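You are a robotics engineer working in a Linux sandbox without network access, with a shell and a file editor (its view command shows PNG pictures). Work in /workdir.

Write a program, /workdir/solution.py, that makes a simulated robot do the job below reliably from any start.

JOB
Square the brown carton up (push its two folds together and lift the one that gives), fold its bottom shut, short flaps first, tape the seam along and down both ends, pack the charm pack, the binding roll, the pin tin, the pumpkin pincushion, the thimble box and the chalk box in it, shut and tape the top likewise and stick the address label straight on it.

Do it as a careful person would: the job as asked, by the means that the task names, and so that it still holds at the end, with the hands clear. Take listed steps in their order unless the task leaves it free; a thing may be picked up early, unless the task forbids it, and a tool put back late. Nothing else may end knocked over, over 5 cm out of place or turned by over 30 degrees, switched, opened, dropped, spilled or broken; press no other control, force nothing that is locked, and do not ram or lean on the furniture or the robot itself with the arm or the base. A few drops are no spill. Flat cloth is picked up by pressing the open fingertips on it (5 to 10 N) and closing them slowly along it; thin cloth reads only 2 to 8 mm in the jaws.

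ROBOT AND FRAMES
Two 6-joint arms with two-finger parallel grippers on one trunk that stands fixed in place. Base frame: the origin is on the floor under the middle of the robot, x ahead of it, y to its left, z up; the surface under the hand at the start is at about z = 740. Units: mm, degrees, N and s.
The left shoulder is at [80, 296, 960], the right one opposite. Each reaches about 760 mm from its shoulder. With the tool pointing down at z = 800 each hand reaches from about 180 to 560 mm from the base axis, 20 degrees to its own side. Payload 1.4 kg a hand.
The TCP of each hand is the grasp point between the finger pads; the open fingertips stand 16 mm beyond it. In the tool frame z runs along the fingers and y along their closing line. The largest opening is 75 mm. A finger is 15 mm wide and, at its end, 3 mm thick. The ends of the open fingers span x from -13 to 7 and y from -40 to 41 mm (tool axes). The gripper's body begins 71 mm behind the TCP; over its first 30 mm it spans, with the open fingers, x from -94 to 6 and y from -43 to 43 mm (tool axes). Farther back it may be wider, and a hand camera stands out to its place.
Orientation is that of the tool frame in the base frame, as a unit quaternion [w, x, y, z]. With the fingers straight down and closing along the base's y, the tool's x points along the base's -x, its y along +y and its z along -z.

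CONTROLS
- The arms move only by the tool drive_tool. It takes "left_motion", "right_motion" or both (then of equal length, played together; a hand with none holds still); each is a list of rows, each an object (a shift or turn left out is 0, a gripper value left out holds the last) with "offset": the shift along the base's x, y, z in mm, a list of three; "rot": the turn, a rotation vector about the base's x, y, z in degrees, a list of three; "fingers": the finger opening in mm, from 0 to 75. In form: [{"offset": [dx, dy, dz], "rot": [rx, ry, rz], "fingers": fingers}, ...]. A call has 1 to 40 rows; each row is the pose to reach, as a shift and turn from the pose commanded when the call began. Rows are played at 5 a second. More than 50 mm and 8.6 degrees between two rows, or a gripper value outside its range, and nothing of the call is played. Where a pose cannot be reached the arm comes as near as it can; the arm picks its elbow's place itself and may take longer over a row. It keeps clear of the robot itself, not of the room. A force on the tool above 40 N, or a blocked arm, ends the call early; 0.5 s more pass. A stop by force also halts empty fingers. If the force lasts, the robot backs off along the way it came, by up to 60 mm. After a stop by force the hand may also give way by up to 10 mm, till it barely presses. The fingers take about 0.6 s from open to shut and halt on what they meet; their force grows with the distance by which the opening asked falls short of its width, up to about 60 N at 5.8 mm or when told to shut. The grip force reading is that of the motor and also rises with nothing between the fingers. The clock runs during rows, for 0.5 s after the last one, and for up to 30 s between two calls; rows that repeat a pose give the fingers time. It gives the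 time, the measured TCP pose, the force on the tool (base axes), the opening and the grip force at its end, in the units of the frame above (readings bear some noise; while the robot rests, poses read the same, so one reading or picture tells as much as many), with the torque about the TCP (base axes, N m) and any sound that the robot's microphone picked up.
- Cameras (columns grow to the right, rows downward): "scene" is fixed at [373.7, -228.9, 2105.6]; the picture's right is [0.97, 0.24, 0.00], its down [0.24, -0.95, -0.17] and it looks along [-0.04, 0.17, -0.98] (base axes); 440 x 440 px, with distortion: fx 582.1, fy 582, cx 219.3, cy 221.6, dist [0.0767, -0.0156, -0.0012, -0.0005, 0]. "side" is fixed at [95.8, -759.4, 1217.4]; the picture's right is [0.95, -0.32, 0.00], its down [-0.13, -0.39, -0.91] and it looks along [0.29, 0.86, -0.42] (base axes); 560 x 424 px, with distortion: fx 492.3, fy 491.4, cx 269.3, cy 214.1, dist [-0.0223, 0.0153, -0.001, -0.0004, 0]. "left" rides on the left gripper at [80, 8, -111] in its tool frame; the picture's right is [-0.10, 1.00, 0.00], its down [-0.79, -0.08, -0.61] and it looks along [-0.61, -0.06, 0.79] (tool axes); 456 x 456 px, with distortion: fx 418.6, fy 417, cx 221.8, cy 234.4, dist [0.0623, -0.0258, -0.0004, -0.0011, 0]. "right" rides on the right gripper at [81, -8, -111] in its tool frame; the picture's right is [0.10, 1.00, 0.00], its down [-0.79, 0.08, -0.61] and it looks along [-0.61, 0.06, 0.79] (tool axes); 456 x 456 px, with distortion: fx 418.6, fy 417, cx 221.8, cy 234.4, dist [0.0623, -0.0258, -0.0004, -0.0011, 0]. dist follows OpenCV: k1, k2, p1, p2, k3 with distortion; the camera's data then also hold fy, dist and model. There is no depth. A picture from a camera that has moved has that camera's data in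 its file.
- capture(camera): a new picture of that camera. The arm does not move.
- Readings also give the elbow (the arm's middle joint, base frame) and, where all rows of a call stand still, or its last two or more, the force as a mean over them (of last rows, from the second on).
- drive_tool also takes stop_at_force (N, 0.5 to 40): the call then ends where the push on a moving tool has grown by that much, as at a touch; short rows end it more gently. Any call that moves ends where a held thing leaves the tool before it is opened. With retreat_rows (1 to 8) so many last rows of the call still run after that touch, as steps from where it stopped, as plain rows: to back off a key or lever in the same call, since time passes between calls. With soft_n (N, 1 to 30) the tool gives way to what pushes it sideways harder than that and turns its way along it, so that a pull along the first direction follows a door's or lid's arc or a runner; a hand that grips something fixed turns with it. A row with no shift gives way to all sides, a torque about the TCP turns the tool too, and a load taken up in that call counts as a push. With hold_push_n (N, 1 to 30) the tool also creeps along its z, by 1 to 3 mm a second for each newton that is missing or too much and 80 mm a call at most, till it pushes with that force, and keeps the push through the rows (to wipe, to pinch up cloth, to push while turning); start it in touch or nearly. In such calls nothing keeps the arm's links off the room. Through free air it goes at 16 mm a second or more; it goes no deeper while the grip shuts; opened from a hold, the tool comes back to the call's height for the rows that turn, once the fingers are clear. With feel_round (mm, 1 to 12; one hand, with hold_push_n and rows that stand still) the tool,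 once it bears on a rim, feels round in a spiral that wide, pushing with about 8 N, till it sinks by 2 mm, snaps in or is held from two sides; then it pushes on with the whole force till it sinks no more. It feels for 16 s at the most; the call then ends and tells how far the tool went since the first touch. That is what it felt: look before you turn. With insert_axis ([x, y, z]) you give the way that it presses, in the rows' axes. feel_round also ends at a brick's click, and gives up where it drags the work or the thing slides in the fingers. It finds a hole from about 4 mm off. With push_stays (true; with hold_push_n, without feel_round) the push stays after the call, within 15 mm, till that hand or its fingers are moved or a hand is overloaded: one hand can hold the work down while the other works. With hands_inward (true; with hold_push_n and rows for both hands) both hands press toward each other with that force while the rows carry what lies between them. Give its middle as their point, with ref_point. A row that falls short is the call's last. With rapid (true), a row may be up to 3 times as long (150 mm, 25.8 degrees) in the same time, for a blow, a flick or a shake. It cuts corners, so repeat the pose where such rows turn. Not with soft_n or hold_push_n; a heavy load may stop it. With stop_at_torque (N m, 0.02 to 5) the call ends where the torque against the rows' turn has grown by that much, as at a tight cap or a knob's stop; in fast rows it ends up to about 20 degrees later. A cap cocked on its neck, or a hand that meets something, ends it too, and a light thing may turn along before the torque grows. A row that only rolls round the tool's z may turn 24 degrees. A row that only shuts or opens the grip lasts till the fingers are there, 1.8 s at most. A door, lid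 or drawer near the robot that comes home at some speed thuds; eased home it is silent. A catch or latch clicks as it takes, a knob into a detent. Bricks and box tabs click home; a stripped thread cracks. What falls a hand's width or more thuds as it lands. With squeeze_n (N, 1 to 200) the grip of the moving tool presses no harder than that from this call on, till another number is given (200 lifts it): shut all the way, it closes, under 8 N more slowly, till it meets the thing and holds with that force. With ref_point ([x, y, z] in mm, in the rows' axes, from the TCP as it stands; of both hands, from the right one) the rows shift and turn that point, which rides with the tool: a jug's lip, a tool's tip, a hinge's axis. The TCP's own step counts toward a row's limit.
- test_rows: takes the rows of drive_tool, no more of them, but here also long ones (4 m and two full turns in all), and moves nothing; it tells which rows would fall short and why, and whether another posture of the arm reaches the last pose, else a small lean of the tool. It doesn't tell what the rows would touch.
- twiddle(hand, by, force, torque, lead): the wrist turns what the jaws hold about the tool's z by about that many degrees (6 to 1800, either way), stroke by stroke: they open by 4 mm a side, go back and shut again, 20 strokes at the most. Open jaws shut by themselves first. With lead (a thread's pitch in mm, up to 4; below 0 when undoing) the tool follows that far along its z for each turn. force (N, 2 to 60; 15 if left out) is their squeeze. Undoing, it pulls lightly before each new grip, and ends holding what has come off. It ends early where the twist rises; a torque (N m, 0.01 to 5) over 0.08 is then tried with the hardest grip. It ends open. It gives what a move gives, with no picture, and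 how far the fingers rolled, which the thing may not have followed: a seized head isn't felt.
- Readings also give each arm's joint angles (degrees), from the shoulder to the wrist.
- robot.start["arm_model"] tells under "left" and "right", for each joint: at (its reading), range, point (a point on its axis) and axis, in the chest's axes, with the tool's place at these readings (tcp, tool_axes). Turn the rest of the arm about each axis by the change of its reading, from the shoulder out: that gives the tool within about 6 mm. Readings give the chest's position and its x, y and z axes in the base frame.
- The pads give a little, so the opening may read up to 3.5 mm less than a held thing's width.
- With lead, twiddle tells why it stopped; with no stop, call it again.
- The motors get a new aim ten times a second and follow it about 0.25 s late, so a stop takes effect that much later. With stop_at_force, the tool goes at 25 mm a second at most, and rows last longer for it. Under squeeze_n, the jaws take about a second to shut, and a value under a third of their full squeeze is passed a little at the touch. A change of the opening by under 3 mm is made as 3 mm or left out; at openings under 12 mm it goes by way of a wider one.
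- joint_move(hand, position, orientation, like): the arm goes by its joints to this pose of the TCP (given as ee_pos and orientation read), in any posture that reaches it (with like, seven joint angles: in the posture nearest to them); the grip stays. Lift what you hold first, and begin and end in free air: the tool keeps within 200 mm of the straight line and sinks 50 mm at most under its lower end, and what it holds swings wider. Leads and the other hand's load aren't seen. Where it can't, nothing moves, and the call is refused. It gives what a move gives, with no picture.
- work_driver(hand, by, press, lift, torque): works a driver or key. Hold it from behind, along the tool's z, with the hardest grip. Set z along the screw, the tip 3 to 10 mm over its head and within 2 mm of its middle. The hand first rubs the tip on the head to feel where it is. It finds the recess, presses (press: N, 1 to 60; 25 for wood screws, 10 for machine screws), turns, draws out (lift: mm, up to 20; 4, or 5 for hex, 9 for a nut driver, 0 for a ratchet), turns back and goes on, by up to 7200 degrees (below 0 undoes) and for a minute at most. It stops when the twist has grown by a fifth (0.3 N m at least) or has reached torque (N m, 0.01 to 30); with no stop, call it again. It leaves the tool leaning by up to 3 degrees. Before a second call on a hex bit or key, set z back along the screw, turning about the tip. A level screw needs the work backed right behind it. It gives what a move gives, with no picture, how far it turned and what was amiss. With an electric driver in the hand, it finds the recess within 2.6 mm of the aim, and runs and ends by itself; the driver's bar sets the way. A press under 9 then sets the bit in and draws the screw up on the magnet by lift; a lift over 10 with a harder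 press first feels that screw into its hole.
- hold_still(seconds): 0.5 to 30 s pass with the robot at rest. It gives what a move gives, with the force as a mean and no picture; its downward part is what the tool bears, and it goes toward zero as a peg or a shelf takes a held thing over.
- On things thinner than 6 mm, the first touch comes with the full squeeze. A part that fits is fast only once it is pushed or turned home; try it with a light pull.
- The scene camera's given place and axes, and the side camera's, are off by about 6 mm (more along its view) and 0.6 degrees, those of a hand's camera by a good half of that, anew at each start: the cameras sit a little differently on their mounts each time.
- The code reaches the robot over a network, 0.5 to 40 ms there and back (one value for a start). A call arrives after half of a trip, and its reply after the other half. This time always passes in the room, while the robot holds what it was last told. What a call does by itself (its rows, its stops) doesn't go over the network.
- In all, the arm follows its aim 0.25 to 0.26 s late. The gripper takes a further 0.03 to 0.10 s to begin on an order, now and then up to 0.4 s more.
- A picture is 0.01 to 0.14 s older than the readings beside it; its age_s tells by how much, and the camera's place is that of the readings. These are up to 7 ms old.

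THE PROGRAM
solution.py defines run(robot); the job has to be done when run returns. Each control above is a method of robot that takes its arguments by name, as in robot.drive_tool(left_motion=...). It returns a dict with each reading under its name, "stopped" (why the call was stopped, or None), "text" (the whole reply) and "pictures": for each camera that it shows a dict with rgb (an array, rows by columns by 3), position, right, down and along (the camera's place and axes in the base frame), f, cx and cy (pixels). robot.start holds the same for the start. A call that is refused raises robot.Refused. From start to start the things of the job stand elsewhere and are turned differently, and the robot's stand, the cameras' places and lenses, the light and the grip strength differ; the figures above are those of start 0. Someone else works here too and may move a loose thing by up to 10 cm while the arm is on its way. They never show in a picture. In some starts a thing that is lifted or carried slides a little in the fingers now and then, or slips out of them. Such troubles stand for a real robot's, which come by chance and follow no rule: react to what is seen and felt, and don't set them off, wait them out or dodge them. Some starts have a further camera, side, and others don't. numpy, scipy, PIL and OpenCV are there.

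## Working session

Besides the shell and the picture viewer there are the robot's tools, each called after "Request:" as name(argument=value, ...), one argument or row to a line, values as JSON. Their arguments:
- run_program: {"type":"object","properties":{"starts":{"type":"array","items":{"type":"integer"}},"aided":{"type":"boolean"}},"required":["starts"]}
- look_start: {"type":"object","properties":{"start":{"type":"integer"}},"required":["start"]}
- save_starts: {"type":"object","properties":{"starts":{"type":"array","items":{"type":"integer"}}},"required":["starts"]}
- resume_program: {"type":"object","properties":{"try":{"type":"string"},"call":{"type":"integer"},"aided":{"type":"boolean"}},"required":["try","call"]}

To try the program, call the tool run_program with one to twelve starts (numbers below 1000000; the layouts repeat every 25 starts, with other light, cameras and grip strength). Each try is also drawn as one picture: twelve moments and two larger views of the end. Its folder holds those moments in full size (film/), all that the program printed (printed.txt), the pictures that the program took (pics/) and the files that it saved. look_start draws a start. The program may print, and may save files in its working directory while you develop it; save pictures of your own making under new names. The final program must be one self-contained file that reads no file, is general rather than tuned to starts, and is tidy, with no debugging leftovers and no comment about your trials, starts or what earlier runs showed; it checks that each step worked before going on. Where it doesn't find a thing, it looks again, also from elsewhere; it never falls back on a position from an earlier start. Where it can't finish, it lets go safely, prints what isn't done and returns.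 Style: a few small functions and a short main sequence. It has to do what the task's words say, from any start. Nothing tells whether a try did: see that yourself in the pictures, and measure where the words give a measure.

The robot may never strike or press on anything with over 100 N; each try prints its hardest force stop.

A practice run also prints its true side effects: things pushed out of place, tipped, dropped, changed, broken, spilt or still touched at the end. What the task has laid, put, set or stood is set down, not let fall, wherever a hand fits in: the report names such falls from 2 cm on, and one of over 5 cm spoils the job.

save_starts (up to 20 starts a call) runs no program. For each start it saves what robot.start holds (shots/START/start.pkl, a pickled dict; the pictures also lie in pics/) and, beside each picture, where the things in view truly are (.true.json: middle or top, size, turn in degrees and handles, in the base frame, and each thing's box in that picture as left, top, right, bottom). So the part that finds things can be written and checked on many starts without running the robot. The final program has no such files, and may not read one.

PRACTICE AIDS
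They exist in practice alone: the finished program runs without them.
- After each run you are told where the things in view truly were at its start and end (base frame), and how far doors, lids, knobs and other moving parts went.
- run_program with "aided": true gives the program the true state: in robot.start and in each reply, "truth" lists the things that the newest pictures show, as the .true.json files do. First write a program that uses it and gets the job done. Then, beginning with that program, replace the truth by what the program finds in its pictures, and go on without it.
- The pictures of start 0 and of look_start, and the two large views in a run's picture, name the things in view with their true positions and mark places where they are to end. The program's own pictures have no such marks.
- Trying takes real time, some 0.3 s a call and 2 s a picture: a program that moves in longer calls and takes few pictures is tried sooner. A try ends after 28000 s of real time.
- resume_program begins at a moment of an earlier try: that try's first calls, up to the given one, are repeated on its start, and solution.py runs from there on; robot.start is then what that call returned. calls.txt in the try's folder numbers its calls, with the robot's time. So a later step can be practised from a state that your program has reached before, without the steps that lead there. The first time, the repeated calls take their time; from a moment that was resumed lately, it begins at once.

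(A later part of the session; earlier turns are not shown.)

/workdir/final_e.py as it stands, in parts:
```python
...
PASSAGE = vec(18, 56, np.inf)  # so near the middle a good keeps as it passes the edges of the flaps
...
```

```bash
cd /workdir && grep -n -E 'src|solution' off.py | cut -c1-200; ./mk final && python3 scan.py; cp solution.py final_e.py
nohup python3 -u dry.py 'steps(g,1,25,tries=False)' $(seq 0 24) $(seq 30 59) > /tmp/dry_all.txt 2>&1 &
sleep 1
```

```text
4:exec(''.join(open(f'src/{n}.py').read() for n in 'base plan sight things carton tape goods main dev'.split() if os.path.exists(f'src/{n}.py')))
unused def run
undefined set()
2222 lines; longest 140 ; >140: 0
[(39, 'stand_up'), (36, 'lay_down'), (29, 'plan_squaring'), (29, 'lay_flat'), (28, 'draw_out'), (28, 'calibrate'), (26, 'fold_short_flap'), (25, 'raise_fold'), (24, 'turn_gun'), (24, 'play')]
```

Request:
run_program(
  starts=[263,264,265,267,268,270,271,272,273,275,278,297],
)

```text
start 263: the program ran to its end; ended at 1954 s after 914 calls; force stops 0; side effects: none; picture: runs/119_start263/film.png
truly, at the start (base frame, mm): brown carton middle [373.0, -27.0, 742.0], turned -72.0 degrees; charm pack middle [331.0, 185.0, 752.0], turned -80.0 degrees; brown carton inside top [331.0, -41.0, 813.0], turned -72.0 degrees; binding roll middle [342.0, 300.0, 759.0], turned -116.0 degrees; pin tin middle [418.0, 162.0, 750.0], turned 145.0 degrees; pumpkin pincushion middle [673.0, 317.0, 756.0], turned -80.0 degrees; thimble box middle [528.0, 108.0, 756.0], turned -7.0 degrees; chalk box middle [534.0, 273.0, 750.0], turned -150.0 degrees; address label middle [631.0, 205.0, 815.0], turned -90.0 degrees; brown carton front bottom flap middle [291.0, -54.0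, 742.0], turned to 0.0 degrees (shut 90.0, open 0.0); brown carton left bottom flap middle [286.0, -24.0, 748.0], turned to 0.0 degrees (shut 90.0, open 0.0); brown carton left wall middle [364.0, 2.0, 748.0], turned to 2.0 degrees (shut 90.0, open 0.0); brown carton back bottom flap middle [334.0, -187.0, 751.0], turned to 0.0 degrees (shut 90.0, open 0.0); brown carton back wall middle [416.0, -160.0, 751.0], turned to 178.0 degrees (shut 90.0, open 0.0); brown carton left top flap middle [442.0, 27.0, 748.0], turned to 0.0 degrees (shut 90.0, open 0.0); brown carton front top flap middle [455.0, -1.0, 742.0], turned to 0.0 degrees (shut 90.0, open 0.0)
truly, at the end (base frame, mm): brown carton middle [489.0, -125.0, 792.0], turned -50.0 degrees; charm pack middle [392.0, -119.0, 759.0], turned -141.0 degrees; brown carton inside top [434.0, -171.0, 748.0], turned -50.0 degrees; binding roll middle [408.0, -195.0, 762.0], turned -157.0 degrees; pin tin middle [405.0, -193.0, 792.0], turned 40.0 degrees; pumpkin pincushion middle [395.0, -112.0, 788.0], turned 107.0 degrees; thimble box middle [482.0, -208.0, 763.0], turned -43.0 degrees; chalk box middle [479.0, -205.0, 789.0], turned -51.0 degrees; address label middle [409.0, -197.0, 845.0], turned -141.0 degrees; swift arm middle [468.0, -543.0, 748.0], turned 0.0 degrees; swift arm middle [468.0, -605.0, 748.0], turned 0.0 degrees; red tape gun middle [469.0, -377.0, 769.0], turned 20.0 degrees; brown carton back wall middle [379.0, -217.0, 792.0], turned to 90.2 degrees (shut 90.0, open 0.0); brown carton back top flap middle [406.0, -194.0, 843.0], turned to 90.3 degrees (shut 90.0, open 0.0); upper swift foot middle [468.0, -670.0, 750.0], turned 0.0 degrees; brown carton right top flap middle [476.0, -222.0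, 839.0], turned to 89.9 degrees (shut 90.0, open 0.0)
truly, parts that move: brown carton front bottom flap turns from 90 (shut) to 0 (open) degrees: 0 at the start, -1.4 to 90.4 on the way, 90 at the end; brown carton left bottom flap turns from 90 (shut) to 0 (open) degrees: 0 at the start, -0.8 to 134.6 on the way, 89.7 at the end; brown carton left wall turns from 90 (shut) to 0 (open) degrees: 2 at the start, 2 to 103.5 on the way, 89.8 at the end; brown carton back bottom flap turns from 90 (shut) to 0 (open) degrees: 0 at the start, -5.3 to 90.3 on the way, 90 at the end; brown carton back wall turns from 90 (shut) to 0 (open) degrees: 178 at the start, 45 to 178 on the way, 90.2 at the end; brown carton left top flap turns from 90 (shut) to 0 (open) degrees: 0 at the start, -1 to 125.1 on the way, 89.9 at the end; brown carton front top flap turns from 90 (shut) to 0 (open) degrees: 0 at the start, -0.7 to 90.3 on the way, 90.2 at the end; brown carton back top flap turns from 90 (shut) to 0 (open) degrees: 0 at the start, -1.3 to 90.4 on the way, 90.3 at the end
Trouble: a move ended early: stopped in row 7 (left hand): the held thing left the tool; the commanded pose is now the measured one
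The job is done.

start 264: the program ran to its end; ended at 1904 s after 879 calls; force stops 0; side effects: none; picture: runs/119_start264/film.png
truly, at the start (base frame, mm): brown carton middle [330.0, -141.0, 742.0], turned -72.0 degrees; charm pack middle [303.0, 19.0, 752.0], turned -86.0 degrees; brown carton inside top [288.0, -154.0, 813.0], turned -72.0 degrees; binding roll middle [305.0, 120.0, 759.0], turned 17.0 degrees; pin tin middle [422.0, 15.0, 750.0], turned 6.0 degrees; pumpkin pincushion middle [430.0, 195.0, 756.0], turned 174.0 degrees; thimble box middle [551.0, 173.0, 756.0], turned -132.0 degrees; chalk box middle [397.0, 101.0, 750.0], turned -145.0 degrees; address label middle [502.0, 63.0, 815.0], turned -84.0 degrees; brown carton left wall middle [321.0, -112.0, 748.0], turned to 2.0 degrees (shut 90.0, open 0.0); brown carton left bottom flap middle [242.0, -137.0, 748.0], turned to 0.0 degrees (shut 90.0, open 0.0); brown carton front bottom flap middle [248.0, -167.0, 742.0], turned to 0.0 degrees (shut 90.0, open 0.0); brown carton left top flap middle [399.0, -87.0, 748.0], turned to 0.0 degrees (shut 90.0, open 0.0); brown carton front top flap middle [412.0, -114.0, 742.0], turned to 0.0 degrees (shut 90.0, open 0.0); brown carton back wall middle [372.0, -274.0, 751.0], turned to 178.0 degrees (shut 90.0, open 0.0); brown carton back bottom flap middle [290.0, -300.0, 751.0], turned to 0.0 degrees (shut 90.0, open 0.0)
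truly, at the end (base frame, mm): brown carton middle [497.0, -149.0, 792.0], turned -52.0 degrees; charm pack middle [400.0, -140.0, 759.0], turned 128.0 degrees; brown carton inside top [440.0, -193.0, 748.0], turned -52.0 degrees; binding roll middle [411.0, -221.0, 762.0], turned 94.0 degrees; pin tin middle [415.0, -214.0, 792.0], turned -116.0 degrees; pumpkin pincushion middle [403.0, -136.0, 788.0], turned 163.0 degrees; chalk box middle [487.0, -228.0, 789.0], turned 128.0 degrees; address label middle [410.0, -214.0, 845.0], turned -143.0 degrees; red tape gun middle [432.0, -470.0, 769.0], turned 13.0 degrees; brown carton back wall middle [383.0, -237.0, 792.0], turned to 90.2 degrees (shut 90.0, open 0.0); swift arm middle [418.0, -643.0, 748.0], turned 0.0 degrees; brown carton back top flap middle [412.0, -215.0, 843.0], turned to 90.2 degrees (shut 90.0, open 0.0); brown carton right top flap middle [481.0, -245.0, 839.0], turned to 89.9 degrees (shut 90.0, open 0.0); swift arm middle [418.0, -705.0, 748.0], turned 0.0 degrees; brown carton right wall middle [502.0, -274.0, 792.0], turned to 89.8 degrees (shut 90.0, open 0.0); brown carton back bottom flap middle [412.0, -215.0, 742.0], turned to 90.0 degrees (shut 90.0, open 0.0)
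truly, parts that move: brown carton left wall turns from 90 (shut) to 0 (open) degrees: 2 at the start, 2 to 104.3 on the way, 89.8 at the end; brown carton left bottom flap turns from 90 (shut) to 0 (open) degrees: 0 at the start, -0.1 to 131 on the way, 89.7 at the end; brown carton front bottom flap turns from 90 (shut) to 0 (open) degrees: 0 at the start, -0.8 to 90.4 on the way, 90 at the end; brown carton left top flap turns from 90 (shut) to 0 (open) degrees: 0 at the start, 0 to 124 on the way, 89.9 at the end; brown carton front top flap turns from 90 (shut) to 0 (open) degrees: 0 at the start, -0.8 to 90.3 on the way, 90.2 at the end; brown carton back wall turns from 90 (shut) to 0 (open) degrees: 178 at the start, 45 to 178 on the way, 90.2 at the end; brown carton back bottom flap turns from 90 (shut) to 0 (open) degrees: 0 at the start, -4.4 to 90.3 on the way, 90 at the end; brown carton right bottom flap turns from 90 (shut) to 0 (open) degrees: -0 at the start, -0.1 to 135.5 on the way, 89.7 at the end
Trouble: a move ended early: stopped in row 6 (right hand): the held thing left the tool; the commanded pose is now the measured one
The job is done.

start 265: the program ran to its end; ended at 1758 s after 784 calls; force stops 0; side effects: none; picture: runs/119_start265/film.png
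truly, at the start (base frame, mm): brown carton middle [438.0, -274.0, 742.0], turned -90.0 degrees; charm pack middle [508.0, 63.0, 752.0], turned -141.0 degrees; brown carton inside top [394.0, -274.0, 813.0], turned -90.0 degrees; binding roll middle [283.0, 97.0, 759.0], turned 121.0 degrees; pin tin middle [385.0, 101.0, 750.0], turned 156.0 degrees; pumpkin pincushion middle [488.0, -57.0, 756.0], turned 151.0 degrees; thimble box middle [653.0, 87.0, 756.0], turned -171.0 degrees; chalk box middle [599.0, -201.0, 750.0], turned 46.0 degrees; address label middle [623.0, -18.0, 815.0], turned -87.0 degrees; brown carton left bottom flap middle [356.0, -243.0, 748.0], turned to 0.0 degrees (shut 90.0, open 0.0); brown carton front bottom flap middle [352.0, -273.0, 742.0], turned to 0.0 degrees (shut 90.0, open 0.0); brown carton back bottom flap middle [351.0, -413.0, 751.0], turned to 0.0 degrees (shut 90.0, open 0.0); brown carton left wall middle [439.0, -244.0, 748.0], turned to 2.0 degrees (shut 90.0, open 0.0); brown carton right bottom flap middle [355.0, -443.0, 744.0], turned to -0.0 degrees (shut 90.0, open 0.0); brown carton back wall middle [438.0, -414.0, 751.0], turned to 178.0 degrees (shut 90.0, open 0.0); brown carton right wall middle [437.0, -444.0, 744.0], turned to 2.0 degrees (shut 90.0, open 0.0)
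truly, at the end (base frame, mm): brown carton middle [514.0, -145.0, 792.0], turned -53.0 degrees; charm pack middle [414.0, -135.0, 759.0], turned -143.0 degrees; brown carton inside top [456.0, -188.0, 748.0], turned -53.0 degrees; binding roll middle [428.0, -213.0, 762.0], turned -162.0 degrees; pin tin middle [430.0, -210.0, 792.0], turned -107.0 degrees; pumpkin pincushion middle [418.0, -124.0, 788.0], turned -43.0 degrees; thimble box middle [509.0, -227.0, 763.0], turned -48.0 degrees; chalk box middle [507.0, -222.0, 789.0], turned -48.0 degrees; address label middle [433.0, -211.0, 845.0], turned -144.0 degrees; red tape gun middle [463.0, -589.0, 769.0], turned 14.0 degrees; brown carton back wall middle [399.0, -231.0, 792.0], turned to 90.2 degrees (shut 90.0, open 0.0); brown carton back top flap middle [427.0, -210.0, 843.0], turned to 90.3 degrees (shut 90.0, open 0.0); brown carton right top flap middle [496.0, -241.0, 839.0], turned to 89.9 degrees (shut 90.0, open 0.0); brown carton right wall middle [517.0, -270.0, 792.0], turned to 89.8 degrees (shut 90.0, open 0.0); brown carton back bottom flap middle [427.0, -210.0, 742.0], turned to 90.0 degrees (shut 90.0, open 0.0); brown carton left top flap middle [417.0, -135.0, 839.0], turned to 89.9 degrees (shut 90.0, open 0.0)
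truly, parts that move: brown carton left bottom flap turns from 90 (shut) to 0 (open) degrees: 0 at the start, -0.8 to 128.3 on the way, 89.7 at the end; brown carton front bottom flap turns from 90 (shut) to 0 (open) degrees: 0 at the start, -1.2 to 90.4 on the way, 90 at the end; brown carton back bottom flap turns from 90 (shut) to 0 (open) degrees: 0 at the start, -0.8 to 90.3 on the way, 90 at the end; brown carton left wall turns from 90 (shut) to 0 (open) degrees: 2 at the start, 2 to 102.9 on the way, 89.8 at the end; brown carton right bottom flap turns from 90 (shut) to 0 (open) degrees: -0 at the start, -0 to 132.3 on the way, 89.7 at the end; brown carton back wall turns from 90 (shut) to 0 (open) degrees: 178 at the start, 45 to 178 on the way, 90.2 at the end; brown carton right wall turns from 90 (shut) to 0 (open) degrees: 2 at the start, 2 to 135 on the way, 89.8 at the end; brown carton left top flap turns from 90 (shut) to 0 (open) degrees: 0 at the start, -1.2 to 127 on the way, 89.9 at the end
The job is done.

start 267: the program ran to its end; ended at 2035 s after 921 calls; force stops 0; side effects: none; picture: runs/119_start267/film.png
truly, at the start (base frame, mm): brown carton middle [386.0, -224.0, 742.0], turned -63.0 degrees; charm pack middle [282.0, 85.0, 752.0], turned 153.0 degrees; brown carton inside top [346.0, -244.0, 813.0], turned -63.0 degrees; binding roll middle [403.0, 28.0, 759.0], turned -127.0 degrees; pin tin middle [341.0, -64.0, 750.0], turned 173.0 degrees; pumpkin pincushion middle [585.0, -154.0, 756.0], turned 53.0 degrees; thimble box middle [479.0, 102.0, 756.0], turned 88.0 degrees; chalk box middle [486.0, 4.0, 750.0], turned -109.0 degrees; address label middle [583.0, 55.0, 815.0], turned -97.0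 degrees; brown carton left bottom flap middle [299.0, -235.0, 748.0], turned to 0.0 degrees (shut 90.0, open 0.0); brown carton front bottom flap middle [309.0, -263.0, 742.0], turned to 0.0 degrees (shut 90.0, open 0.0); brown carton left wall middle [373.0, -198.0, 748.0], turned to 2.0 degrees (shut 90.0, open 0.0); brown carton back bottom flap middle [372.0, -388.0, 751.0], turned to 0.0 degrees (shut 90.0, open 0.0); brown carton left top flap middle [446.0, -161.0, 748.0], turned to 0.0 degrees (shut 90.0, open 0.0); brown carton back wall middle [449.0, -349.0, 751.0], turned to 178.0 degrees (shut 90.0, open 0.0); brown carton front top flap middle [463.0, -186.0, 742.0], turned to 0.0 degrees (shut 90.0, open 0.0)
truly, at the end (base frame, mm): brown carton middle [499.0, -157.0, 792.0], turned -54.0 degrees; charm pack middle [399.0, -145.0, 759.0], turned 38.0 degrees; brown carton inside top [441.0, -199.0, 748.0], turned -54.0 degrees; binding roll middle [412.0, -225.0, 762.0], turned 133.0 degrees; pin tin middle [413.0, -222.0, 792.0], turned -169.0 degrees; pumpkin pincushion middle [405.0, -143.0, 788.0], turned 61.0 degrees; thimble box middle [489.0, -239.0, 763.0], turned 37.0 degrees; chalk box middle [488.0, -239.0, 789.0], turned -54.0 degrees; address label middle [412.0, -218.0, 845.0], turned -145.0 degrees; red tape gun middle [435.0, -621.0, 769.0], turned -6.0 degrees; brown carton back wall middle [383.0, -242.0, 792.0], turned to 90.2 degrees (shut 90.0, open 0.0); brown carton back top flap middle [412.0, -221.0, 843.0], turned to 90.2 degrees (shut 90.0, open 0.0); brown carton right top flap middle [480.0, -253.0, 839.0], turned to 89.9 degrees (shut 90.0, open 0.0); brown carton right wall middle [501.0, -282.0, 792.0], turned to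 89.8 degrees (shut 90.0, open 0.0); swift arm middle [418.0, -743.0, 748.0], turned 0.0 degrees; brown carton back bottom flap middle [412.0, -220.0, 742.0], turned to 90.0 degrees (shut 90.0, open 0.0)
truly, parts that move: brown carton left bottom flap turns from 90 (shut) to 0 (open) degrees: 0 at the start, -0.1 to 133 on the way, 89.7 at the end; brown carton front bottom flap turns from 90 (shut) to 0 (open) degrees: 0 at the start, -1.4 to 90.4 on the way, 90 at the end; brown carton left wall turns from 90 (shut) to 0 (open) degrees: 2 at the start, 2 to 101.7 on the way, 89.8 at the end; brown carton back bottom flap turns from 90 (shut) to 0 (open) degrees: 0 at the start, -4.7 to 90.3 on the way, 90 at the end; brown carton left top flap turns from 90 (shut) to 0 (open) degrees: 0 at the start, 0 to 123.2 on the way, 89.9 at the end; brown carton back wall turns from 90 (shut) to 0 (open) degrees: 178 at the start, 45 to 178 on the way, 90.2 at the end; brown carton front top flap turns from 90 (shut) to 0 (open) degrees: 0 at the start, 0 to 90.3 on the way, 90.2 at the end; brown carton right bottom flap turns from 90 (shut) to 0 (open) degrees: -0 at the start, -0 to 127.6 on the way, 89.7 at the end
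Trouble: a move ended early: stopped in row 8 (right hand): the held thing left the tool; the commanded pose is now the measured one
The job is done.

start 268: the program ran to its end; ended at 2068 s after 911 calls; force stops 0; side effects: none; picture: runs/119_start268/film.png
truly, at the start (base frame, mm): brown carton middle [317.0, -196.0, 742.0], turned -86.0 degrees; charm pack middle [260.0, -40.0, 752.0], turned -27.0 degrees; brown carton inside top [272.0, -199.0, 813.0], turned -86.0 degrees; binding roll middle [306.0, 85.0, 759.0], turned 108.0 degrees; pin tin middle [343.0, -21.0, 750.0], turned -87.0 degrees; pumpkin pincushion middle [374.0, 173.0, 756.0], turned 48.0 degrees; thimble box middle [416.0, -17.0, 756.0], turned -31.0 degrees; chalk box middle [537.0, -34.0, 750.0], turned 61.0 degrees; address label middle [592.0, 107.0, 815.0], turned -105.0 degrees; brown carton back wall middle [326.0, -336.0, 751.0], turned to 178.0 degrees (shut 90.0, open 0.0); brown carton left wall middle [315.0, -166.0, 748.0], turned to 2.0 degrees (shut 90.0, open 0.0); brown carton back bottom flap middle [240.0, -341.0, 751.0], turned to 0.0 degrees (shut 90.0, open 0.0); brown carton front bottom flap middle [231.0, -202.0, 742.0], turned to 0.0 degrees (shut 90.0, open 0.0); brown carton left bottom flap middle [233.0, -172.0, 748.0], turned to 0.0 degrees (shut 90.0, open 0.0); brown carton right wall middle [328.0, -366.0, 744.0], turned to 2.0 degrees (shut 90.0, open 0.0); brown carton back top flap middle [412.0, -330.0, 751.0], turned to 0.0 degrees (shut 90.0, open 0.0)
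truly, at the end (base frame, mm): brown carton middle [513.0, -149.0, 792.0], turned -51.0 degrees; charm pack middle [411.0, -146.0, 759.0], turned -140.0 degrees; brown carton inside top [458.0, -195.0, 748.0], turned -51.0 degrees; binding roll middle [426.0, -226.0, 762.0], turned -173.0 degrees; pin tin middle [428.0, -222.0, 792.0], turned -68.0 degrees; pumpkin pincushion middle [414.0, -138.0, 788.0], turned 37.0 degrees; thimble box middle [507.0, -237.0, 763.0], turned -51.0 degrees; chalk box middle [503.0, -232.0, 789.0], turned 129.0 degrees; address label middle [429.0, -215.0, 845.0], turned -141.0 degrees; red tape gun middle [442.0, -545.0, 769.0], turned 13.0 degrees; brown carton back wall middle [402.0, -241.0, 792.0], turned to 90.2 degrees (shut 90.0, open 0.0); brown carton back top flap middle [430.0, -218.0, 843.0], turned to 90.3 degrees (shut 90.0, open 0.0); swift arm middle [418.0, -693.0, 748.0], turned 0.0 degrees; brown carton right top flap middle [500.0, -246.0, 839.0], turned to 89.9 degrees (shut 90.0, open 0.0); swift arm middle [418.0, -755.0, 748.0], turned 0.0 degrees; brown carton right wall middle [522.0, -274.0, 792.0], turned to 89.8 degrees (shut 90.0, open 0.0)
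truly, parts that move: brown carton back wall turns from 90 (shut) to 0 (open) degrees: 178 at the start, 45 to 178 on the way, 90.2 at the end; brown carton left wall turns from 90 (shut) to 0 (open) degrees: 2 at the start, 2 to 103.5 on the way, 89.8 at the end; brown carton back bottom flap turns from 90 (shut) to 0 (open) degrees: 0 at the start, -5.1 to 90.3 on the way, 90 at the end; brown carton front bottom flap turns from 90 (shut) to 0 (open) degrees: 0 at the start, -1.4 to 90.4 on the way, 90 at the end; brown carton left bottom flap turns from 90 (shut) to 0 (open) degrees: 0 at the start, 0 to 134.9 on the way, 89.7 at the end; brown carton right wall turns from 90 (shut) to 0 (open) degrees: 2 at the start, 2 to 135 on the way, 89.8 at the end; brown carton back top flap turns from 90 (shut) to 0 (open) degrees: 0 at the start, -1.1 to 90.4 on the way, 90.3 at the end; brown carton right bottom flap turns from 90 (shut) to 0 (open) degrees: -0 at the start, -0.1 to 134.9 on the way, 89.7 at the end
The job is done.

start 270: the program ran to its end; ended at 1887 s after 838 calls; force stops 0; side effects: none; picture: runs/119_start270/film.png
truly, at the start (base frame, mm): brown carton middle [398.0, -75.0, 742.0], turned -90.0 degrees; charm pack middle [275.0, 146.0, 752.0], turned 34.0 degrees; brown carton inside top [353.0, -75.0, 813.0], turned -90.0 degrees; binding roll middle [262.0, 243.0, 759.0], turned 66.0 degrees; pin tin middle [462.0, 104.0, 750.0], turned -123.0 degrees; pumpkin pincushion middle [428.0, 255.0, 756.0], turned 57.0 degrees; thimble box middle [598.0, 255.0, 756.0], turned -144.0 degrees; chalk box middle [512.0, 217.0, 750.0], turned 5.0 degrees; address label middle [581.0, 155.0, 815.0], turned -90.0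 degrees; brown carton left bottom flap middle [316.0, -45.0, 748.0], turned to 0.0 degrees (shut 90.0, open 0.0); brown carton front bottom flap middle [312.0, -75.0, 742.0], turned to 0.0 degrees (shut 90.0, open 0.0); brown carton left wall middle [398.0, -45.0, 748.0], turned to 2.0 degrees (shut 90.0, open 0.0); brown carton back bottom flap middle [312.0, -215.0, 751.0], turned to 0.0 degrees (shut 90.0, open 0.0); brown carton right bottom flap middle [316.0, -245.0, 744.0], turned to -0.0 degrees (shut 90.0, open 0.0); brown carton back wall middle [398.0, -215.0, 751.0], turned to 178.0 degrees (shut 90.0, open 0.0); brown carton left top flap middle [480.0, -45.0, 748.0], turned to 0.0 degrees (shut 90.0, open 0.0)
truly, at the end (base frame, mm): brown carton middle [501.0, -163.0, 792.0], turned -60.0 degrees; charm pack middle [410.0, -149.0, 759.0], turned 29.0 degrees; brown carton inside top [439.0, -198.0, 748.0], turned -60.0 degrees; binding roll middle [404.0, -221.0, 762.0], turned 135.0 degrees; pin tin middle [410.0, -214.0, 792.0], turned -172.0 degrees; pumpkin pincushion middle [410.0, -136.0, 788.0], turned 35.0 degrees; thimble box middle [477.0, -242.0, 763.0], turned -149.0 degrees; chalk box middle [473.0, -234.0, 789.0], turned -59.0 degrees; address label middle [407.0, -219.0, 845.0], turned -151.0 degrees; swift arm middle [418.0, -593.0, 748.0], turned 0.0 degrees; red tape gun middle [433.0, -416.0, 769.0], turned 9.0 degrees; swift arm middle [418.0, -655.0, 748.0], turned 0.0 degrees; brown carton back wall middle [377.0, -235.0, 792.0], turned to 90.2 degrees (shut 90.0, open 0.0); brown carton back top flap middle [408.0, -217.0, 843.0], turned to 90.2 degrees (shut 90.0, open 0.0); brown carton right top flap middle [472.0, -256.0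, 839.0], turned to 89.9 degrees (shut 90.0, open 0.0); brown carton right wall middle [490.0, -287.0, 792.0], turned to 89.8 degrees (shut 90.0, open 0.0)
truly, parts that move: brown carton left bottom flap turns from 90 (shut) to 0 (open) degrees: 0 at the start, -0.7 to 126.2 on the way, 89.7 at the end; brown carton front bottom flap turns from 90 (shut) to 0 (open) degrees: 0 at the start, -2.1 to 90.4 on the way, 90 at the end; brown carton left wall turns from 90 (shut) to 0 (open) degrees: 2 at the start, 2 to 102.9 on the way, 89.8 at the end; brown carton back bottom flap turns from 90 (shut) to 0 (open) degrees: 0 at the start, -0.2 to 90.3 on the way, 90 at the end; brown carton right bottom flap turns from 90 (shut) to 0 (open) degrees: -0 at the start, -0 to 139.2 on the way, 89.7 at the end; brown carton back wall turns from 90 (shut) to 0 (open) degrees: 178 at the start, 45 to 178 on the way, 90.2 at the end; brown carton left top flap turns from 90 (shut) to 0 (open) degrees: 0 at the start, -1.1 to 124.1 on the way, 89.9 at the end; brown carton right wall turns from 90 (shut) to 0 (open) degrees: 2 at the start, 2 to 135 on the way, 89.8 at the end
The job is done.

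start 271: the program ran to its end; ended at 1917 s after 873 calls; force stops 0; side effects: none; picture: runs/119_start271/film.png
truly, at the start (base frame, mm): brown carton middle [451.0, -205.0, 742.0], turned -107.0 degrees; charm pack middle [295.0, -52.0, 752.0], turned 54.0 degrees; brown carton inside top [409.0, -192.0, 813.0], turned -107.0 degrees; binding roll middle [289.0, 79.0, 759.0], turned 39.0 degrees; pin tin middle [317.0, 171.0, 750.0], turned 160.0 degrees; pumpkin pincushion middle [405.0, 79.0, 756.0], turned -69.0 degrees; thimble box middle [513.0, 86.0, 756.0], turned -19.0 degrees; chalk box middle [588.0, -73.0, 750.0], turned -34.0 degrees; address label middle [624.0, 86.0, 815.0], turned -115.0 degrees; brown carton left bottom flap middle [381.0, -152.0, 748.0], turned to 0.0 degrees (shut 90.0, open 0.0); brown carton front bottom flap middle [369.0, -180.0, 742.0], turned to 0.0 degrees (shut 90.0, open 0.0); brown carton left wall middle [460.0, -176.0, 748.0], turned to 2.0 degrees (shut 90.0, open 0.0); brown carton back bottom flap middle [328.0, -313.0, 751.0], turned to 0.0 degrees (shut 90.0, open 0.0); brown carton back wall middle [410.0, -339.0, 751.0], turned to 178.0 degrees (shut 90.0, open 0.0); brown carton right bottom flap middle [323.0, -343.0, 744.0], turned to -0.0 degrees (shut 90.0, open 0.0); brown carton left top flap middle [539.0, -200.0, 748.0], turned to 0.0 degrees (shut 90.0, open 0.0)
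truly, at the end (base frame, mm): brown carton middle [497.0, -129.0, 792.0], turned -52.0 degrees; charm pack middle [397.0, -120.0, 759.0], turned -143.0 degrees; brown carton inside top [440.0, -173.0, 748.0], turned -52.0 degrees; binding roll middle [408.0, -201.0, 762.0], turned 116.0 degrees; pin tin middle [415.0, -197.0, 792.0], turned 60.0 degrees; pumpkin pincushion middle [403.0, -115.0, 788.0], turned 74.0 degrees; thimble box middle [490.0, -213.0, 763.0], turned -56.0 degrees; chalk box middle [486.0, -212.0, 789.0], turned -52.0 degrees; address label middle [416.0, -199.0, 845.0], turned -143.0 degrees; red tape gun middle [454.0, -536.0, 769.0], turned -3.0 degrees; brown carton back wall middle [383.0, -218.0, 792.0], turned to 90.2 degrees (shut 90.0, open 0.0); brown carton back top flap middle [412.0, -196.0, 843.0], turned to 90.3 degrees (shut 90.0, open 0.0); swift arm middle [418.0, -694.0, 748.0], turned 0.0 degrees; brown carton right top flap middle [481.0, -226.0, 839.0], turned to 89.9 degrees (shut 90.0, open 0.0); brown carton right wall middle [503.0, -254.0, 792.0], turned to 89.8 degrees (shut 90.0, open 0.0); brown carton back bottom flap middle [412.0, -196.0, 742.0], turned to 90.0 degrees (shut 90.0, open 0.0)
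truly, parts that move: brown carton left bottom flap turns from 90 (shut) to 0 (open) degrees: 0 at the start, -0.1 to 125.9 on the way, 89.7 at the end; brown carton front bottom flap turns from 90 (shut) to 0 (open) degrees: 0 at the start, -1.2 to 90.4 on the way, 90 at the end; brown carton left wall turns from 90 (shut) to 0 (open) degrees: 2 at the start, 2 to 103.3 on the way, 89.8 at the end; brown carton back bottom flap turns from 90 (shut) to 0 (open) degrees: 0 at the start, -0.9 to 90.3 on the way, 90 at the end; brown carton back wall turns from 90 (shut) to 0 (open) degrees: 178 at the start, 45 to 178 on the way, 90.2 at the end; brown carton right bottom flap turns from 90 (shut) to 0 (open) degrees: -0 at the start, -0.1 to 134.1 on the way, 89.7 at the end; brown carton left top flap turns from 90 (shut) to 0 (open) degrees: 0 at the start, -0.3 to 124.2 on the way, 89.9 at the end; brown carton right wall turns from 90 (shut) to 0 (open) degrees: 2 at the start, 2 to 135 on the way, 89.8 at the end
Trouble: a move ended early: stopped in row 8 (right hand): the held thing left the tool; the commanded pose is now the measured one
The job is done.

start 272: the program ran to its end; ended at 1920 s after 864 calls; force stops 0; side effects: none; picture: runs/119_start272/film.png
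truly, at the start (base frame, mm): brown carton middle [488.0, -194.0, 742.0], turned -89.0 degrees; charm pack middle [462.0, 22.0, 752.0], turned 50.0 degrees; brown carton inside top [444.0, -195.0, 813.0], turned -89.0 degrees; binding roll middle [443.0, 138.0, 759.0], turned -135.0 degrees; pin tin middle [714.0, 164.0, 750.0], turned -120.0 degrees; pumpkin pincushion middle [543.0, 193.0, 756.0], turned 29.0 degrees; thimble box middle [670.0, -79.0, 756.0], turned 127.0 degrees; chalk box middle [591.0, 14.0, 750.0], turned 86.0 degrees; address label middle [655.0, 51.0, 815.0], turned -91.0 degrees; brown carton back bottom flap middle [405.0, -335.0, 751.0], turned to 0.0 degrees (shut 90.0, open 0.0); brown carton front bottom flap middle [402.0, -196.0, 742.0], turned to 0.0 degrees (shut 90.0, open 0.0); brown carton left bottom flap middle [405.0, -165.0, 748.0], turned to 0.0 degrees (shut 90.0, open 0.0); brown carton right bottom flap middle [409.0, -365.0, 744.0], turned to -0.0 degrees (shut 90.0, open 0.0); brown carton back wall middle [491.0, -334.0, 751.0], turned to 178.0 degrees (shut 90.0, open 0.0); brown carton left wall middle [487.0, -164.0, 748.0], turned to 2.0 degrees (shut 90.0, open 0.0); brown carton right wall middle [492.0, -364.0, 744.0], turned to 2.0 degrees (shut 90.0, open 0.0)
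truly, at the end (base frame, mm): brown carton middle [503.0, -147.0, 792.0], turned -60.0 degrees; charm pack middle [406.0, -127.0, 759.0], turned -151.0 degrees; brown carton inside top [442.0, -183.0, 748.0], turned -60.0 degrees; binding roll middle [411.0, -202.0, 762.0], turned 114.0 degrees; pumpkin pincushion middle [413.0, -123.0, 788.0], turned -172.0 degrees; thimble box middle [484.0, -225.0, 763.0], turned -57.0 degrees; chalk box middle [481.0, -223.0, 789.0], turned -59.0 degrees; address label middle [412.0, -201.0, 845.0], turned -149.0 degrees; brown carton back wall middle [380.0, -220.0, 792.0], turned to 90.2 degrees (shut 90.0, open 0.0); brown carton back top flap middle [411.0, -202.0, 843.0], turned to 90.2 degrees (shut 90.0, open 0.0); brown carton right top flap middle [475.0, -241.0, 839.0], turned to 89.9 degrees (shut 90.0, open 0.0); brown carton right wall middle [493.0, -272.0, 792.0], turned to 89.8 degrees (shut 90.0, open 0.0); brown carton back bottom flap middle [411.0, -202.0, 742.0], turned to 90.0 degrees (shut 90.0, open 0.0); brown carton right bottom flap middle [475.0, -241.0, 745.0], turned to 89.7 degrees (shut 90.0, open 0.0); brown carton front top flap middle [473.0, -165.0, 843.0], turned to 89.8 degrees (shut 90.0, open 0.0); brown carton left top flap middle [408.0, -127.0, 839.0], turned to 89.9 degrees (shut 90.0, open 0.0)
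truly, parts that move: brown carton back bottom flap turns from 90 (shut) to 0 (open) degrees: 0 at the start, -0.5 to 90.1 on the way, 90 at the end; brown carton front bottom flap turns from 90 (shut) to 0 (open) degrees: 0 at the start, -1.3 to 90.4 on the way, 90 at the end; brown carton left bottom flap turns from 90 (shut) to 0 (open) degrees: 0 at the start, -0.3 to 127 on the way, 89.7 at the end; brown carton right bottom flap turns from 90 (shut) to 0 (open) degrees: -0 at the start, -0 to 130.7 on the way, 89.7 at the end; brown carton back wall turns from 90 (shut) to 0 (open) degrees: 178 at the start, 45 to 178 on the way, 90.2 at the end; brown carton left wall turns from 90 (shut) to 0 (open) degrees: 2 at the start, 2 to 104.4 on the way, 89.8 at the end; brown carton right wall turns from 90 (shut) to 0 (open) degrees: 2 at the start, 2 to 135 on the way, 89.8 at the end; brown carton left top flap turns from 90 (shut) to 0 (open) degrees: 0 at the start, -1.1 to 123.7 on the way, 89.9 at the end
The job is done.

start 273: the program ran to its end; ended at 2171 s after 986 calls; force stops 0; side effects: none; picture: runs/119_start273/film.png
truly, at the start (base frame, mm): brown carton middle [427.0, -111.0, 742.0], turned -86.0 degrees; charm pack middle [390.0, 44.0, 752.0], turned 77.0 degrees; brown carton inside top [383.0, -115.0, 813.0], turned -86.0 degrees; binding roll middle [288.0, 202.0, 759.0], turned 51.0 degrees; pin tin middle [397.0, 133.0, 750.0], turned 104.0 degrees; pumpkin pincushion middle [510.0, 176.0, 756.0], turned -98.0 degrees; thimble box middle [507.0, 258.0, 756.0], turned 38.0 degrees; chalk box middle [244.0, -28.0, 750.0], turned -90.0 degrees; address label middle [586.0, 187.0, 815.0], turned -89.0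 degrees; brown carton left bottom flap middle [343.0, -88.0, 748.0], turned to 0.0 degrees (shut 90.0, open 0.0); brown carton front bottom flap middle [341.0, -118.0, 742.0], turned to 0.0 degrees (shut 90.0, open 0.0); brown carton left wall middle [425.0, -81.0, 748.0], turned to 2.0 degrees (shut 90.0, open 0.0); brown carton back bottom flap middle [352.0, -257.0, 751.0], turned to 0.0 degrees (shut 90.0, open 0.0); brown carton right bottom flap middle [358.0, -287.0, 744.0], turned to -0.0 degrees (shut 90.0, open 0.0); brown carton back wall middle [438.0, -251.0, 751.0], turned to 178.0 degrees (shut 90.0, open 0.0); brown carton left top flap middle [507.0, -75.0, 748.0], turned to 0.0 degrees (shut 90.0, open 0.0)
truly, at the end (base frame, mm): brown carton middle [498.0, -160.0, 792.0], turned -53.0 degrees; charm pack middle [404.0, -152.0, 759.0], turned -142.0 degrees; brown carton inside top [441.0, -202.0, 748.0], turned -53.0 degrees; binding roll middle [410.0, -232.0, 762.0], turned 127.0 degrees; pin tin middle [409.0, -229.0, 792.0], turned 179.0 degrees; pumpkin pincushion middle [407.0, -149.0, 788.0], turned -40.0 degrees; thimble box middle [487.0, -242.0, 763.0], turned 33.0 degrees; chalk box middle [486.0, -242.0, 789.0], turned -53.0 degrees; address label middle [412.0, -222.0, 845.0], turned -144.0 degrees; red tape gun middle [412.0, -437.0, 769.0], turned 9.0 degrees; swift arm middle [418.0, -593.0, 748.0], turned 0.0 degrees; brown carton back wall middle [383.0, -245.0, 792.0], turned to 90.1 degrees (shut 90.0, open 0.0); brown carton back top flap middle [411.0, -224.0, 843.0], turned to 90.2 degrees (shut 90.0, open 0.0); swift arm middle [418.0, -655.0, 748.0], turned 0.0 degrees; brown carton right top flap middle [480.0, -256.0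, 839.0], turned to 89.9 degrees (shut 90.0, open 0.0); upper swift foot middle [418.0, -720.0, 750.0], turned 0.0 degrees
truly, parts that move: brown carton left bottom flap turns from 90 (shut) to 0 (open) degrees: 0 at the start, -0.5 to 123.7 on the way, 89.7 at the end; brown carton front bottom flap turns from 90 (shut) to 0 (open) degrees: 0 at the start, -1.7 to 90.4 on the way, 90 at the end; brown carton left wall turns from 90 (shut) to 0 (open) degrees: 2 at the start, 2 to 104.9 on the way, 89.9 at the end; brown carton back bottom flap turns from 90 (shut) to 0 (open) degrees: 0 at the start, -3.8 to 90.3 on the way, 90 at the end; brown carton right bottom flap turns from 90 (shut) to 0 (open) degrees: -0 at the start, -0 to 131.2 on the way, 89.7 at the end; brown carton back wall turns from 90 (shut) to 0 (open) degrees: 178 at the start, 45 to 178 on the way, 90.1 at the end; brown carton left top flap turns from 90 (shut) to 0 (open) degrees: 0 at the start, -0.4 to 122.1 on the way, 89.9 at the end; brown carton right wall turns from 90 (shut) to 0 (open) degrees: 2 at the start, 2 to 135 on the way, 89.9 at the end
The job is done.

start 275: the program ran to its end; ended at 1995 s after 924 calls; force stops 0; side effects: none; picture: runs/119_start275/film.png
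truly, at the start (base frame, mm): brown carton middle [348.0, -25.0, 742.0], turned -90.0 degrees; charm pack middle [253.0, 155.0, 752.0], turned -90.0 degrees; brown carton inside top [303.0, -25.0, 813.0], turned -90.0 degrees; binding roll middle [266.0, 282.0, 759.0], turned 173.0 degrees; pin tin middle [343.0, 155.0, 750.0], turned -90.0 degrees; pumpkin pincushion middle [458.0, 222.0, 756.0], turned -61.0 degrees; thimble box middle [541.0, 300.0, 756.0], turned -100.0 degrees; chalk box middle [433.0, 312.0, 750.0], turned -172.0 degrees; address label middle [531.0, 205.0, 815.0], turned -90.0 degrees; brown carton left bottom flap middle [266.0, 5.0, 748.0], turned to 0.0 degrees (shut 90.0, open 0.0); brown carton front bottom flap middle [262.0, -25.0, 742.0], turned to 0.0 degrees (shut 90.0, open 0.0); brown carton left wall middle [348.0, 5.0, 748.0], turned to 2.0 degrees (shut 90.0, open 0.0); brown carton back bottom flap middle [262.0, -165.0, 751.0], turned to 0.0 degrees (shut 90.0, open 0.0); brown carton back wall middle [348.0, -165.0, 751.0], turned to 178.0 degrees (shut 90.0, open 0.0); brown carton left top flap middle [430.0, 5.0, 748.0], turned to 0.0 degrees (shut 90.0, open 0.0); brown carton front top flap middle [434.0, -25.0, 742.0], turned to 0.0 degrees (shut 90.0, open 0.0)
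truly, at the end (base frame, mm): brown carton middle [499.0, -101.0, 792.0], turned -49.0 degrees; charm pack middle [400.0, -100.0, 759.0], turned 131.0 degrees; brown carton inside top [445.0, -148.0, 748.0], turned -49.0 degrees; binding roll middle [417.0, -176.0, 762.0], turned -106.0 degrees; pin tin middle [415.0, -179.0, 792.0], turned -11.0 degrees; pumpkin pincushion middle [403.0, -91.0, 788.0], turned 18.0 degrees; thimble box middle [497.0, -185.0, 763.0], turned 51.0 degrees; chalk box middle [492.0, -185.0, 789.0], turned -49.0 degrees; address label middle [419.0, -172.0, 845.0], turned -138.0 degrees; swift arm middle [368.0, -543.0, 748.0], turned 0.0 degrees; red tape gun middle [382.0, -364.0, 769.0], turned 9.0 degrees; swift arm middle [368.0, -605.0, 748.0], turned 0.0 degrees; upper swift foot middle [368.0, -670.0, 750.0], turned 0.0 degrees; brown carton back wall middle [391.0, -195.0, 792.0], turned to 90.2 degrees (shut 90.0, open 0.0); brown carton back top flap middle [418.0, -172.0, 843.0], turned to 90.3 degrees (shut 90.0, open 0.0); brown carton right top flap middle [488.0, -198.0, 839.0], turned to 89.9 degrees (shut 90.0, open 0.0)
truly, parts that move: brown carton left bottom flap turns from 90 (shut) to 0 (open) degrees: 0 at the start, -0.2 to 123.7 on the way, 89.7 at the end; brown carton front bottom flap turns from 90 (shut) to 0 (open) degrees: 0 at the start, -1.4 to 90.4 on the way, 90 at the end; brown carton left wall turns from 90 (shut) to 0 (open) degrees: 2 at the start, 2 to 105.2 on the way, 89.8 at the end; brown carton back bottom flap turns from 90 (shut) to 0 (open) degrees: 0 at the start, -3.5 to 90.3 on the way, 90 at the end; brown carton back wall turns from 90 (shut) to 0 (open) degrees: 178 at the start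, 45 to 178 on the way, 90.2 at the end; brown carton left top flap turns from 90 (shut) to 0 (open) degrees: 0 at the start, -0.1 to 124.7 on the way, 89.9 at the end; brown carton front top flap turns from 90 (shut) to 0 (open) degrees: 0 at the start, -0.4 to 90.3 on the way, 90.2 at the end; brown carton back top flap turns from 90 (shut) to 0 (open) degrees: 0 at the start, -0.8 to 90.4 on the way, 90.3 at the end
Trouble: a move ended early: stopped in row 7 (right hand): the held thing left the tool; the commanded pose is now the measured one
The job is done.

start 278: the program ran to its end; ended at 1945 s after 872 calls; force stops 0; side effects: none; picture: runs/119_start278/film.png
truly, at the start (base frame, mm): brown carton middle [498.0, -175.0, 742.0], turned -90.0 degrees; charm pack middle [384.0, 23.0, 752.0], turned -13.0 degrees; brown carton inside top [453.0, -175.0, 813.0], turned -90.0 degrees; binding roll middle [478.0, 148.0, 759.0], turned -145.0 degrees; pin tin middle [574.0, -16.0, 750.0], turned -160.0 degrees; pumpkin pincushion middle [458.0, -25.0, 756.0], turned -83.0 degrees; thimble box middle [363.0, 166.0, 756.0], turned 77.0 degrees; chalk box middle [592.0, 70.0, 750.0], turned 57.0 degrees; address label middle [681.0, 55.0, 815.0], turned -90.0 degrees; brown carton left bottom flap middle [416.0, -145.0, 748.0], turned to 0.0 degrees (shut 90.0, open 0.0); brown carton front bottom flap middle [412.0, -175.0, 742.0], turned to 0.0 degrees (shut 90.0, open 0.0); brown carton back bottom flap middle [412.0, -315.0, 751.0], turned to 0.0 degrees (shut 90.0, open 0.0); brown carton left wall middle [498.0, -145.0, 748.0], turned to 2.0 degrees (shut 90.0, open 0.0); brown carton right bottom flap middle [415.0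, -345.0, 744.0], turned to -0.0 degrees (shut 90.0, open 0.0); brown carton back wall middle [498.0, -315.0, 751.0], turned to 178.0 degrees (shut 90.0, open 0.0); brown carton right wall middle [498.0, -345.0, 744.0], turned to 2.0 degrees (shut 90.0, open 0.0)
truly, at the end (base frame, mm): brown carton middle [516.0, -145.0, 792.0], turned -53.0 degrees; charm pack middle [422.0, -142.0, 759.0], turned -141.0 degrees; brown carton inside top [460.0, -188.0, 748.0], turned -53.0 degrees; binding roll middle [433.0, -216.0, 762.0], turned 116.0 degrees; pin tin middle [435.0, -212.0, 792.0], turned -150.0 degrees; pumpkin pincushion middle [423.0, -133.0, 788.0], turned 108.0 degrees; thimble box middle [509.0, -226.0, 763.0], turned 130.0 degrees; chalk box middle [509.0, -226.0, 789.0], turned 130.0 degrees; address label middle [432.0, -207.0, 845.0], turned -142.0 degrees; brown carton back wall middle [403.0, -233.0, 792.0], turned to 90.3 degrees (shut 90.0, open 0.0); brown carton back top flap middle [431.0, -211.0, 843.0], turned to 90.2 degrees (shut 90.0, open 0.0); brown carton right top flap middle [500.0, -241.0, 839.0], turned to 89.9 degrees (shut 90.0, open 0.0); red tape gun middle [532.0, -518.0, 769.0], turned 9.0 degrees; brown carton right wall middle [521.0, -270.0, 792.0], turned to 89.7 degrees (shut 90.0, open 0.0); brown carton back bottom flap middle [431.0, -211.0, 742.0], turned to 90.0 degrees (shut 90.0, open 0.0); brown carton left top flap middle [419.0, -136.0, 839.0], turned to 89.9 degrees (shut 90.0, open 0.0)
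truly, parts that move: brown carton left bottom flap turns from 90 (shut) to 0 (open) degrees: 0 at the start, -0.1 to 134.7 on the way, 89.7 at the end; brown carton front bottom flap turns from 90 (shut) to 0 (open) degrees: 0 at the start, -1.5 to 90.4 on the way, 90 at the end; brown carton back bottom flap turns from 90 (shut) to 0 (open) degrees: 0 at the start, -0.9 to 90.3 on the way, 90 at the end; brown carton left wall turns from 90 (shut) to 0 (open) degrees: 2 at the start, 2 to 102.1 on the way, 89.7 at the end; brown carton right bottom flap turns from 90 (shut) to 0 (open) degrees: -0 at the start, -0.1 to 136.5 on the way, 89.7 at the end; brown carton back wall turns from 90 (shut) to 0 (open) degrees: 178 at the start, 45 to 178 on the way, 90.3 at the end; brown carton right wall turns from 90 (shut) to 0 (open) degrees: 2 at the start, 2 to 135 on the way, 89.7 at the end; brown carton left top flap turns from 90 (shut) to 0 (open) degrees: 0 at the start, -0.3 to 123.5 on the way, 89.9 at the end
Trouble: a move ended early: stopped in row 8 (right hand): the held thing left the tool; the commanded pose is now the measured one
The job is done.

start 297: the program ran to its end; ended at 2151 s after 972 calls; force stops 0; side effects: none; picture: runs/119_start297/film.png
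truly, at the start (base frame, mm): brown carton middle [488.0, -194.0, 742.0], turned -89.0 degrees; charm pack middle [462.0, 22.0, 752.0], turned 50.0 degrees; brown carton inside top [444.0, -195.0, 813.0], turned -89.0 degrees; binding roll middle [443.0, 138.0, 759.0], turned -135.0 degrees; pin tin middle [714.0, 164.0, 750.0], turned -120.0 degrees; pumpkin pincushion middle [543.0, 193.0, 756.0], turned 29.0 degrees; thimble box middle [670.0, -79.0, 756.0], turned 127.0 degrees; chalk box middle [591.0, 14.0, 750.0], turned 86.0 degrees; address label middle [655.0, 51.0, 815.0], turned -91.0 degrees; brown carton left bottom flap middle [405.0, -165.0, 748.0], turned to 0.0 degrees (shut 90.0, open 0.0); brown carton front bottom flap middle [402.0, -196.0, 742.0], turned to 0.0 degrees (shut 90.0, open 0.0); brown carton left wall middle [487.0, -164.0, 748.0], turned to 2.0 degrees (shut 90.0, open 0.0); brown carton back bottom flap middle [405.0, -335.0, 751.0], turned to 0.0 degrees (shut 90.0, open 0.0); brown carton right bottom flap middle [409.0, -365.0, 744.0], turned to -0.0 degrees (shut 90.0, open 0.0); brown carton back wall middle [491.0, -334.0, 751.0], turned to 178.0 degrees (shut 90.0, open 0.0); brown carton left top flap middle [570.0, -162.0, 748.0], turned to 0.0 degrees (shut 90.0, open 0.0)
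truly, at the end (base frame, mm): brown carton middle [501.0, -139.0, 792.0], turned -57.0 degrees; charm pack middle [402.0, -123.0, 759.0], turned -148.0 degrees; brown carton inside top [441.0, -178.0, 748.0], turned -57.0 degrees; binding roll middle [413.0, -199.0, 762.0], turned 107.0 degrees; pumpkin pincushion middle [406.0, -120.0, 788.0], turned -171.0 degrees; thimble box middle [485.0, -220.0, 763.0], turned 122.0 degrees; chalk box middle [483.0, -218.0, 789.0], turned -56.0 degrees; address label middle [412.0, -199.0, 845.0], turned -147.0 degrees; brown carton back wall middle [381.0, -217.0, 792.0], turned to 90.3 degrees (shut 90.0, open 0.0); brown carton back top flap middle [410.0, -198.0, 843.0], turned to 90.2 degrees (shut 90.0, open 0.0); brown carton right top flap middle [477.0, -233.0, 839.0], turned to 89.9 degrees (shut 90.0, open 0.0); brown carton right wall middle [496.0, -263.0, 792.0], turned to 89.7 degrees (shut 90.0, open 0.0); brown carton back bottom flap middle [410.0, -198.0, 742.0], turned to 90.0 degrees (shut 90.0, open 0.0); brown carton right bottom flap middle [477.0, -233.0, 745.0], turned to 89.7 degrees (shut 90.0, open 0.0); brown carton left top flap middle [405.0, -123.0, 839.0], turned to 89.9 degrees (shut 90.0, open 0.0); brown carton front top flap middle [471.0, -158.0, 843.0], turned to 89.8 degrees (shut 90.0, open 0.0)
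truly, parts that move: brown carton left bottom flap turns from 90 (shut) to 0 (open) degrees: 0 at the start, -0.1 to 131.8 on the way, 89.7 at the end; brown carton front bottom flap turns from 90 (shut) to 0 (open) degrees: 0 at the start, -1.2 to 90.4 on the way, 90 at the end; brown carton left wall turns from 90 (shut) to 0 (open) degrees: 2 at the start, 2 to 102.8 on the way, 89.7 at the end; brown carton back bottom flap turns from 90 (shut) to 0 (open) degrees: 0 at the start, -1.2 to 90.1 on the way, 90 at the end; brown carton right bottom flap turns from 90 (shut) to 0 (open) degrees: -0 at the start, -0.1 to 134.2 on the way, 89.7 at the end; brown carton back wall turns from 90 (shut) to 0 (open) degrees: 178 at the start, 45 to 178 on the way, 90.3 at the end; brown carton left top flap turns from 90 (shut) to 0 (open) degrees: 0 at the start, -0.4 to 123.2 on the way, 89.9 at the end; brown carton right wall turns from 90 (shut) to 0 (open) degrees: 2 at the start, 2 to 135 on the way, 89.7 at the end
Trouble: there is no room to lay the binding roll flat
Trouble: there is no room to grasp the thimble box
The job is done.
```

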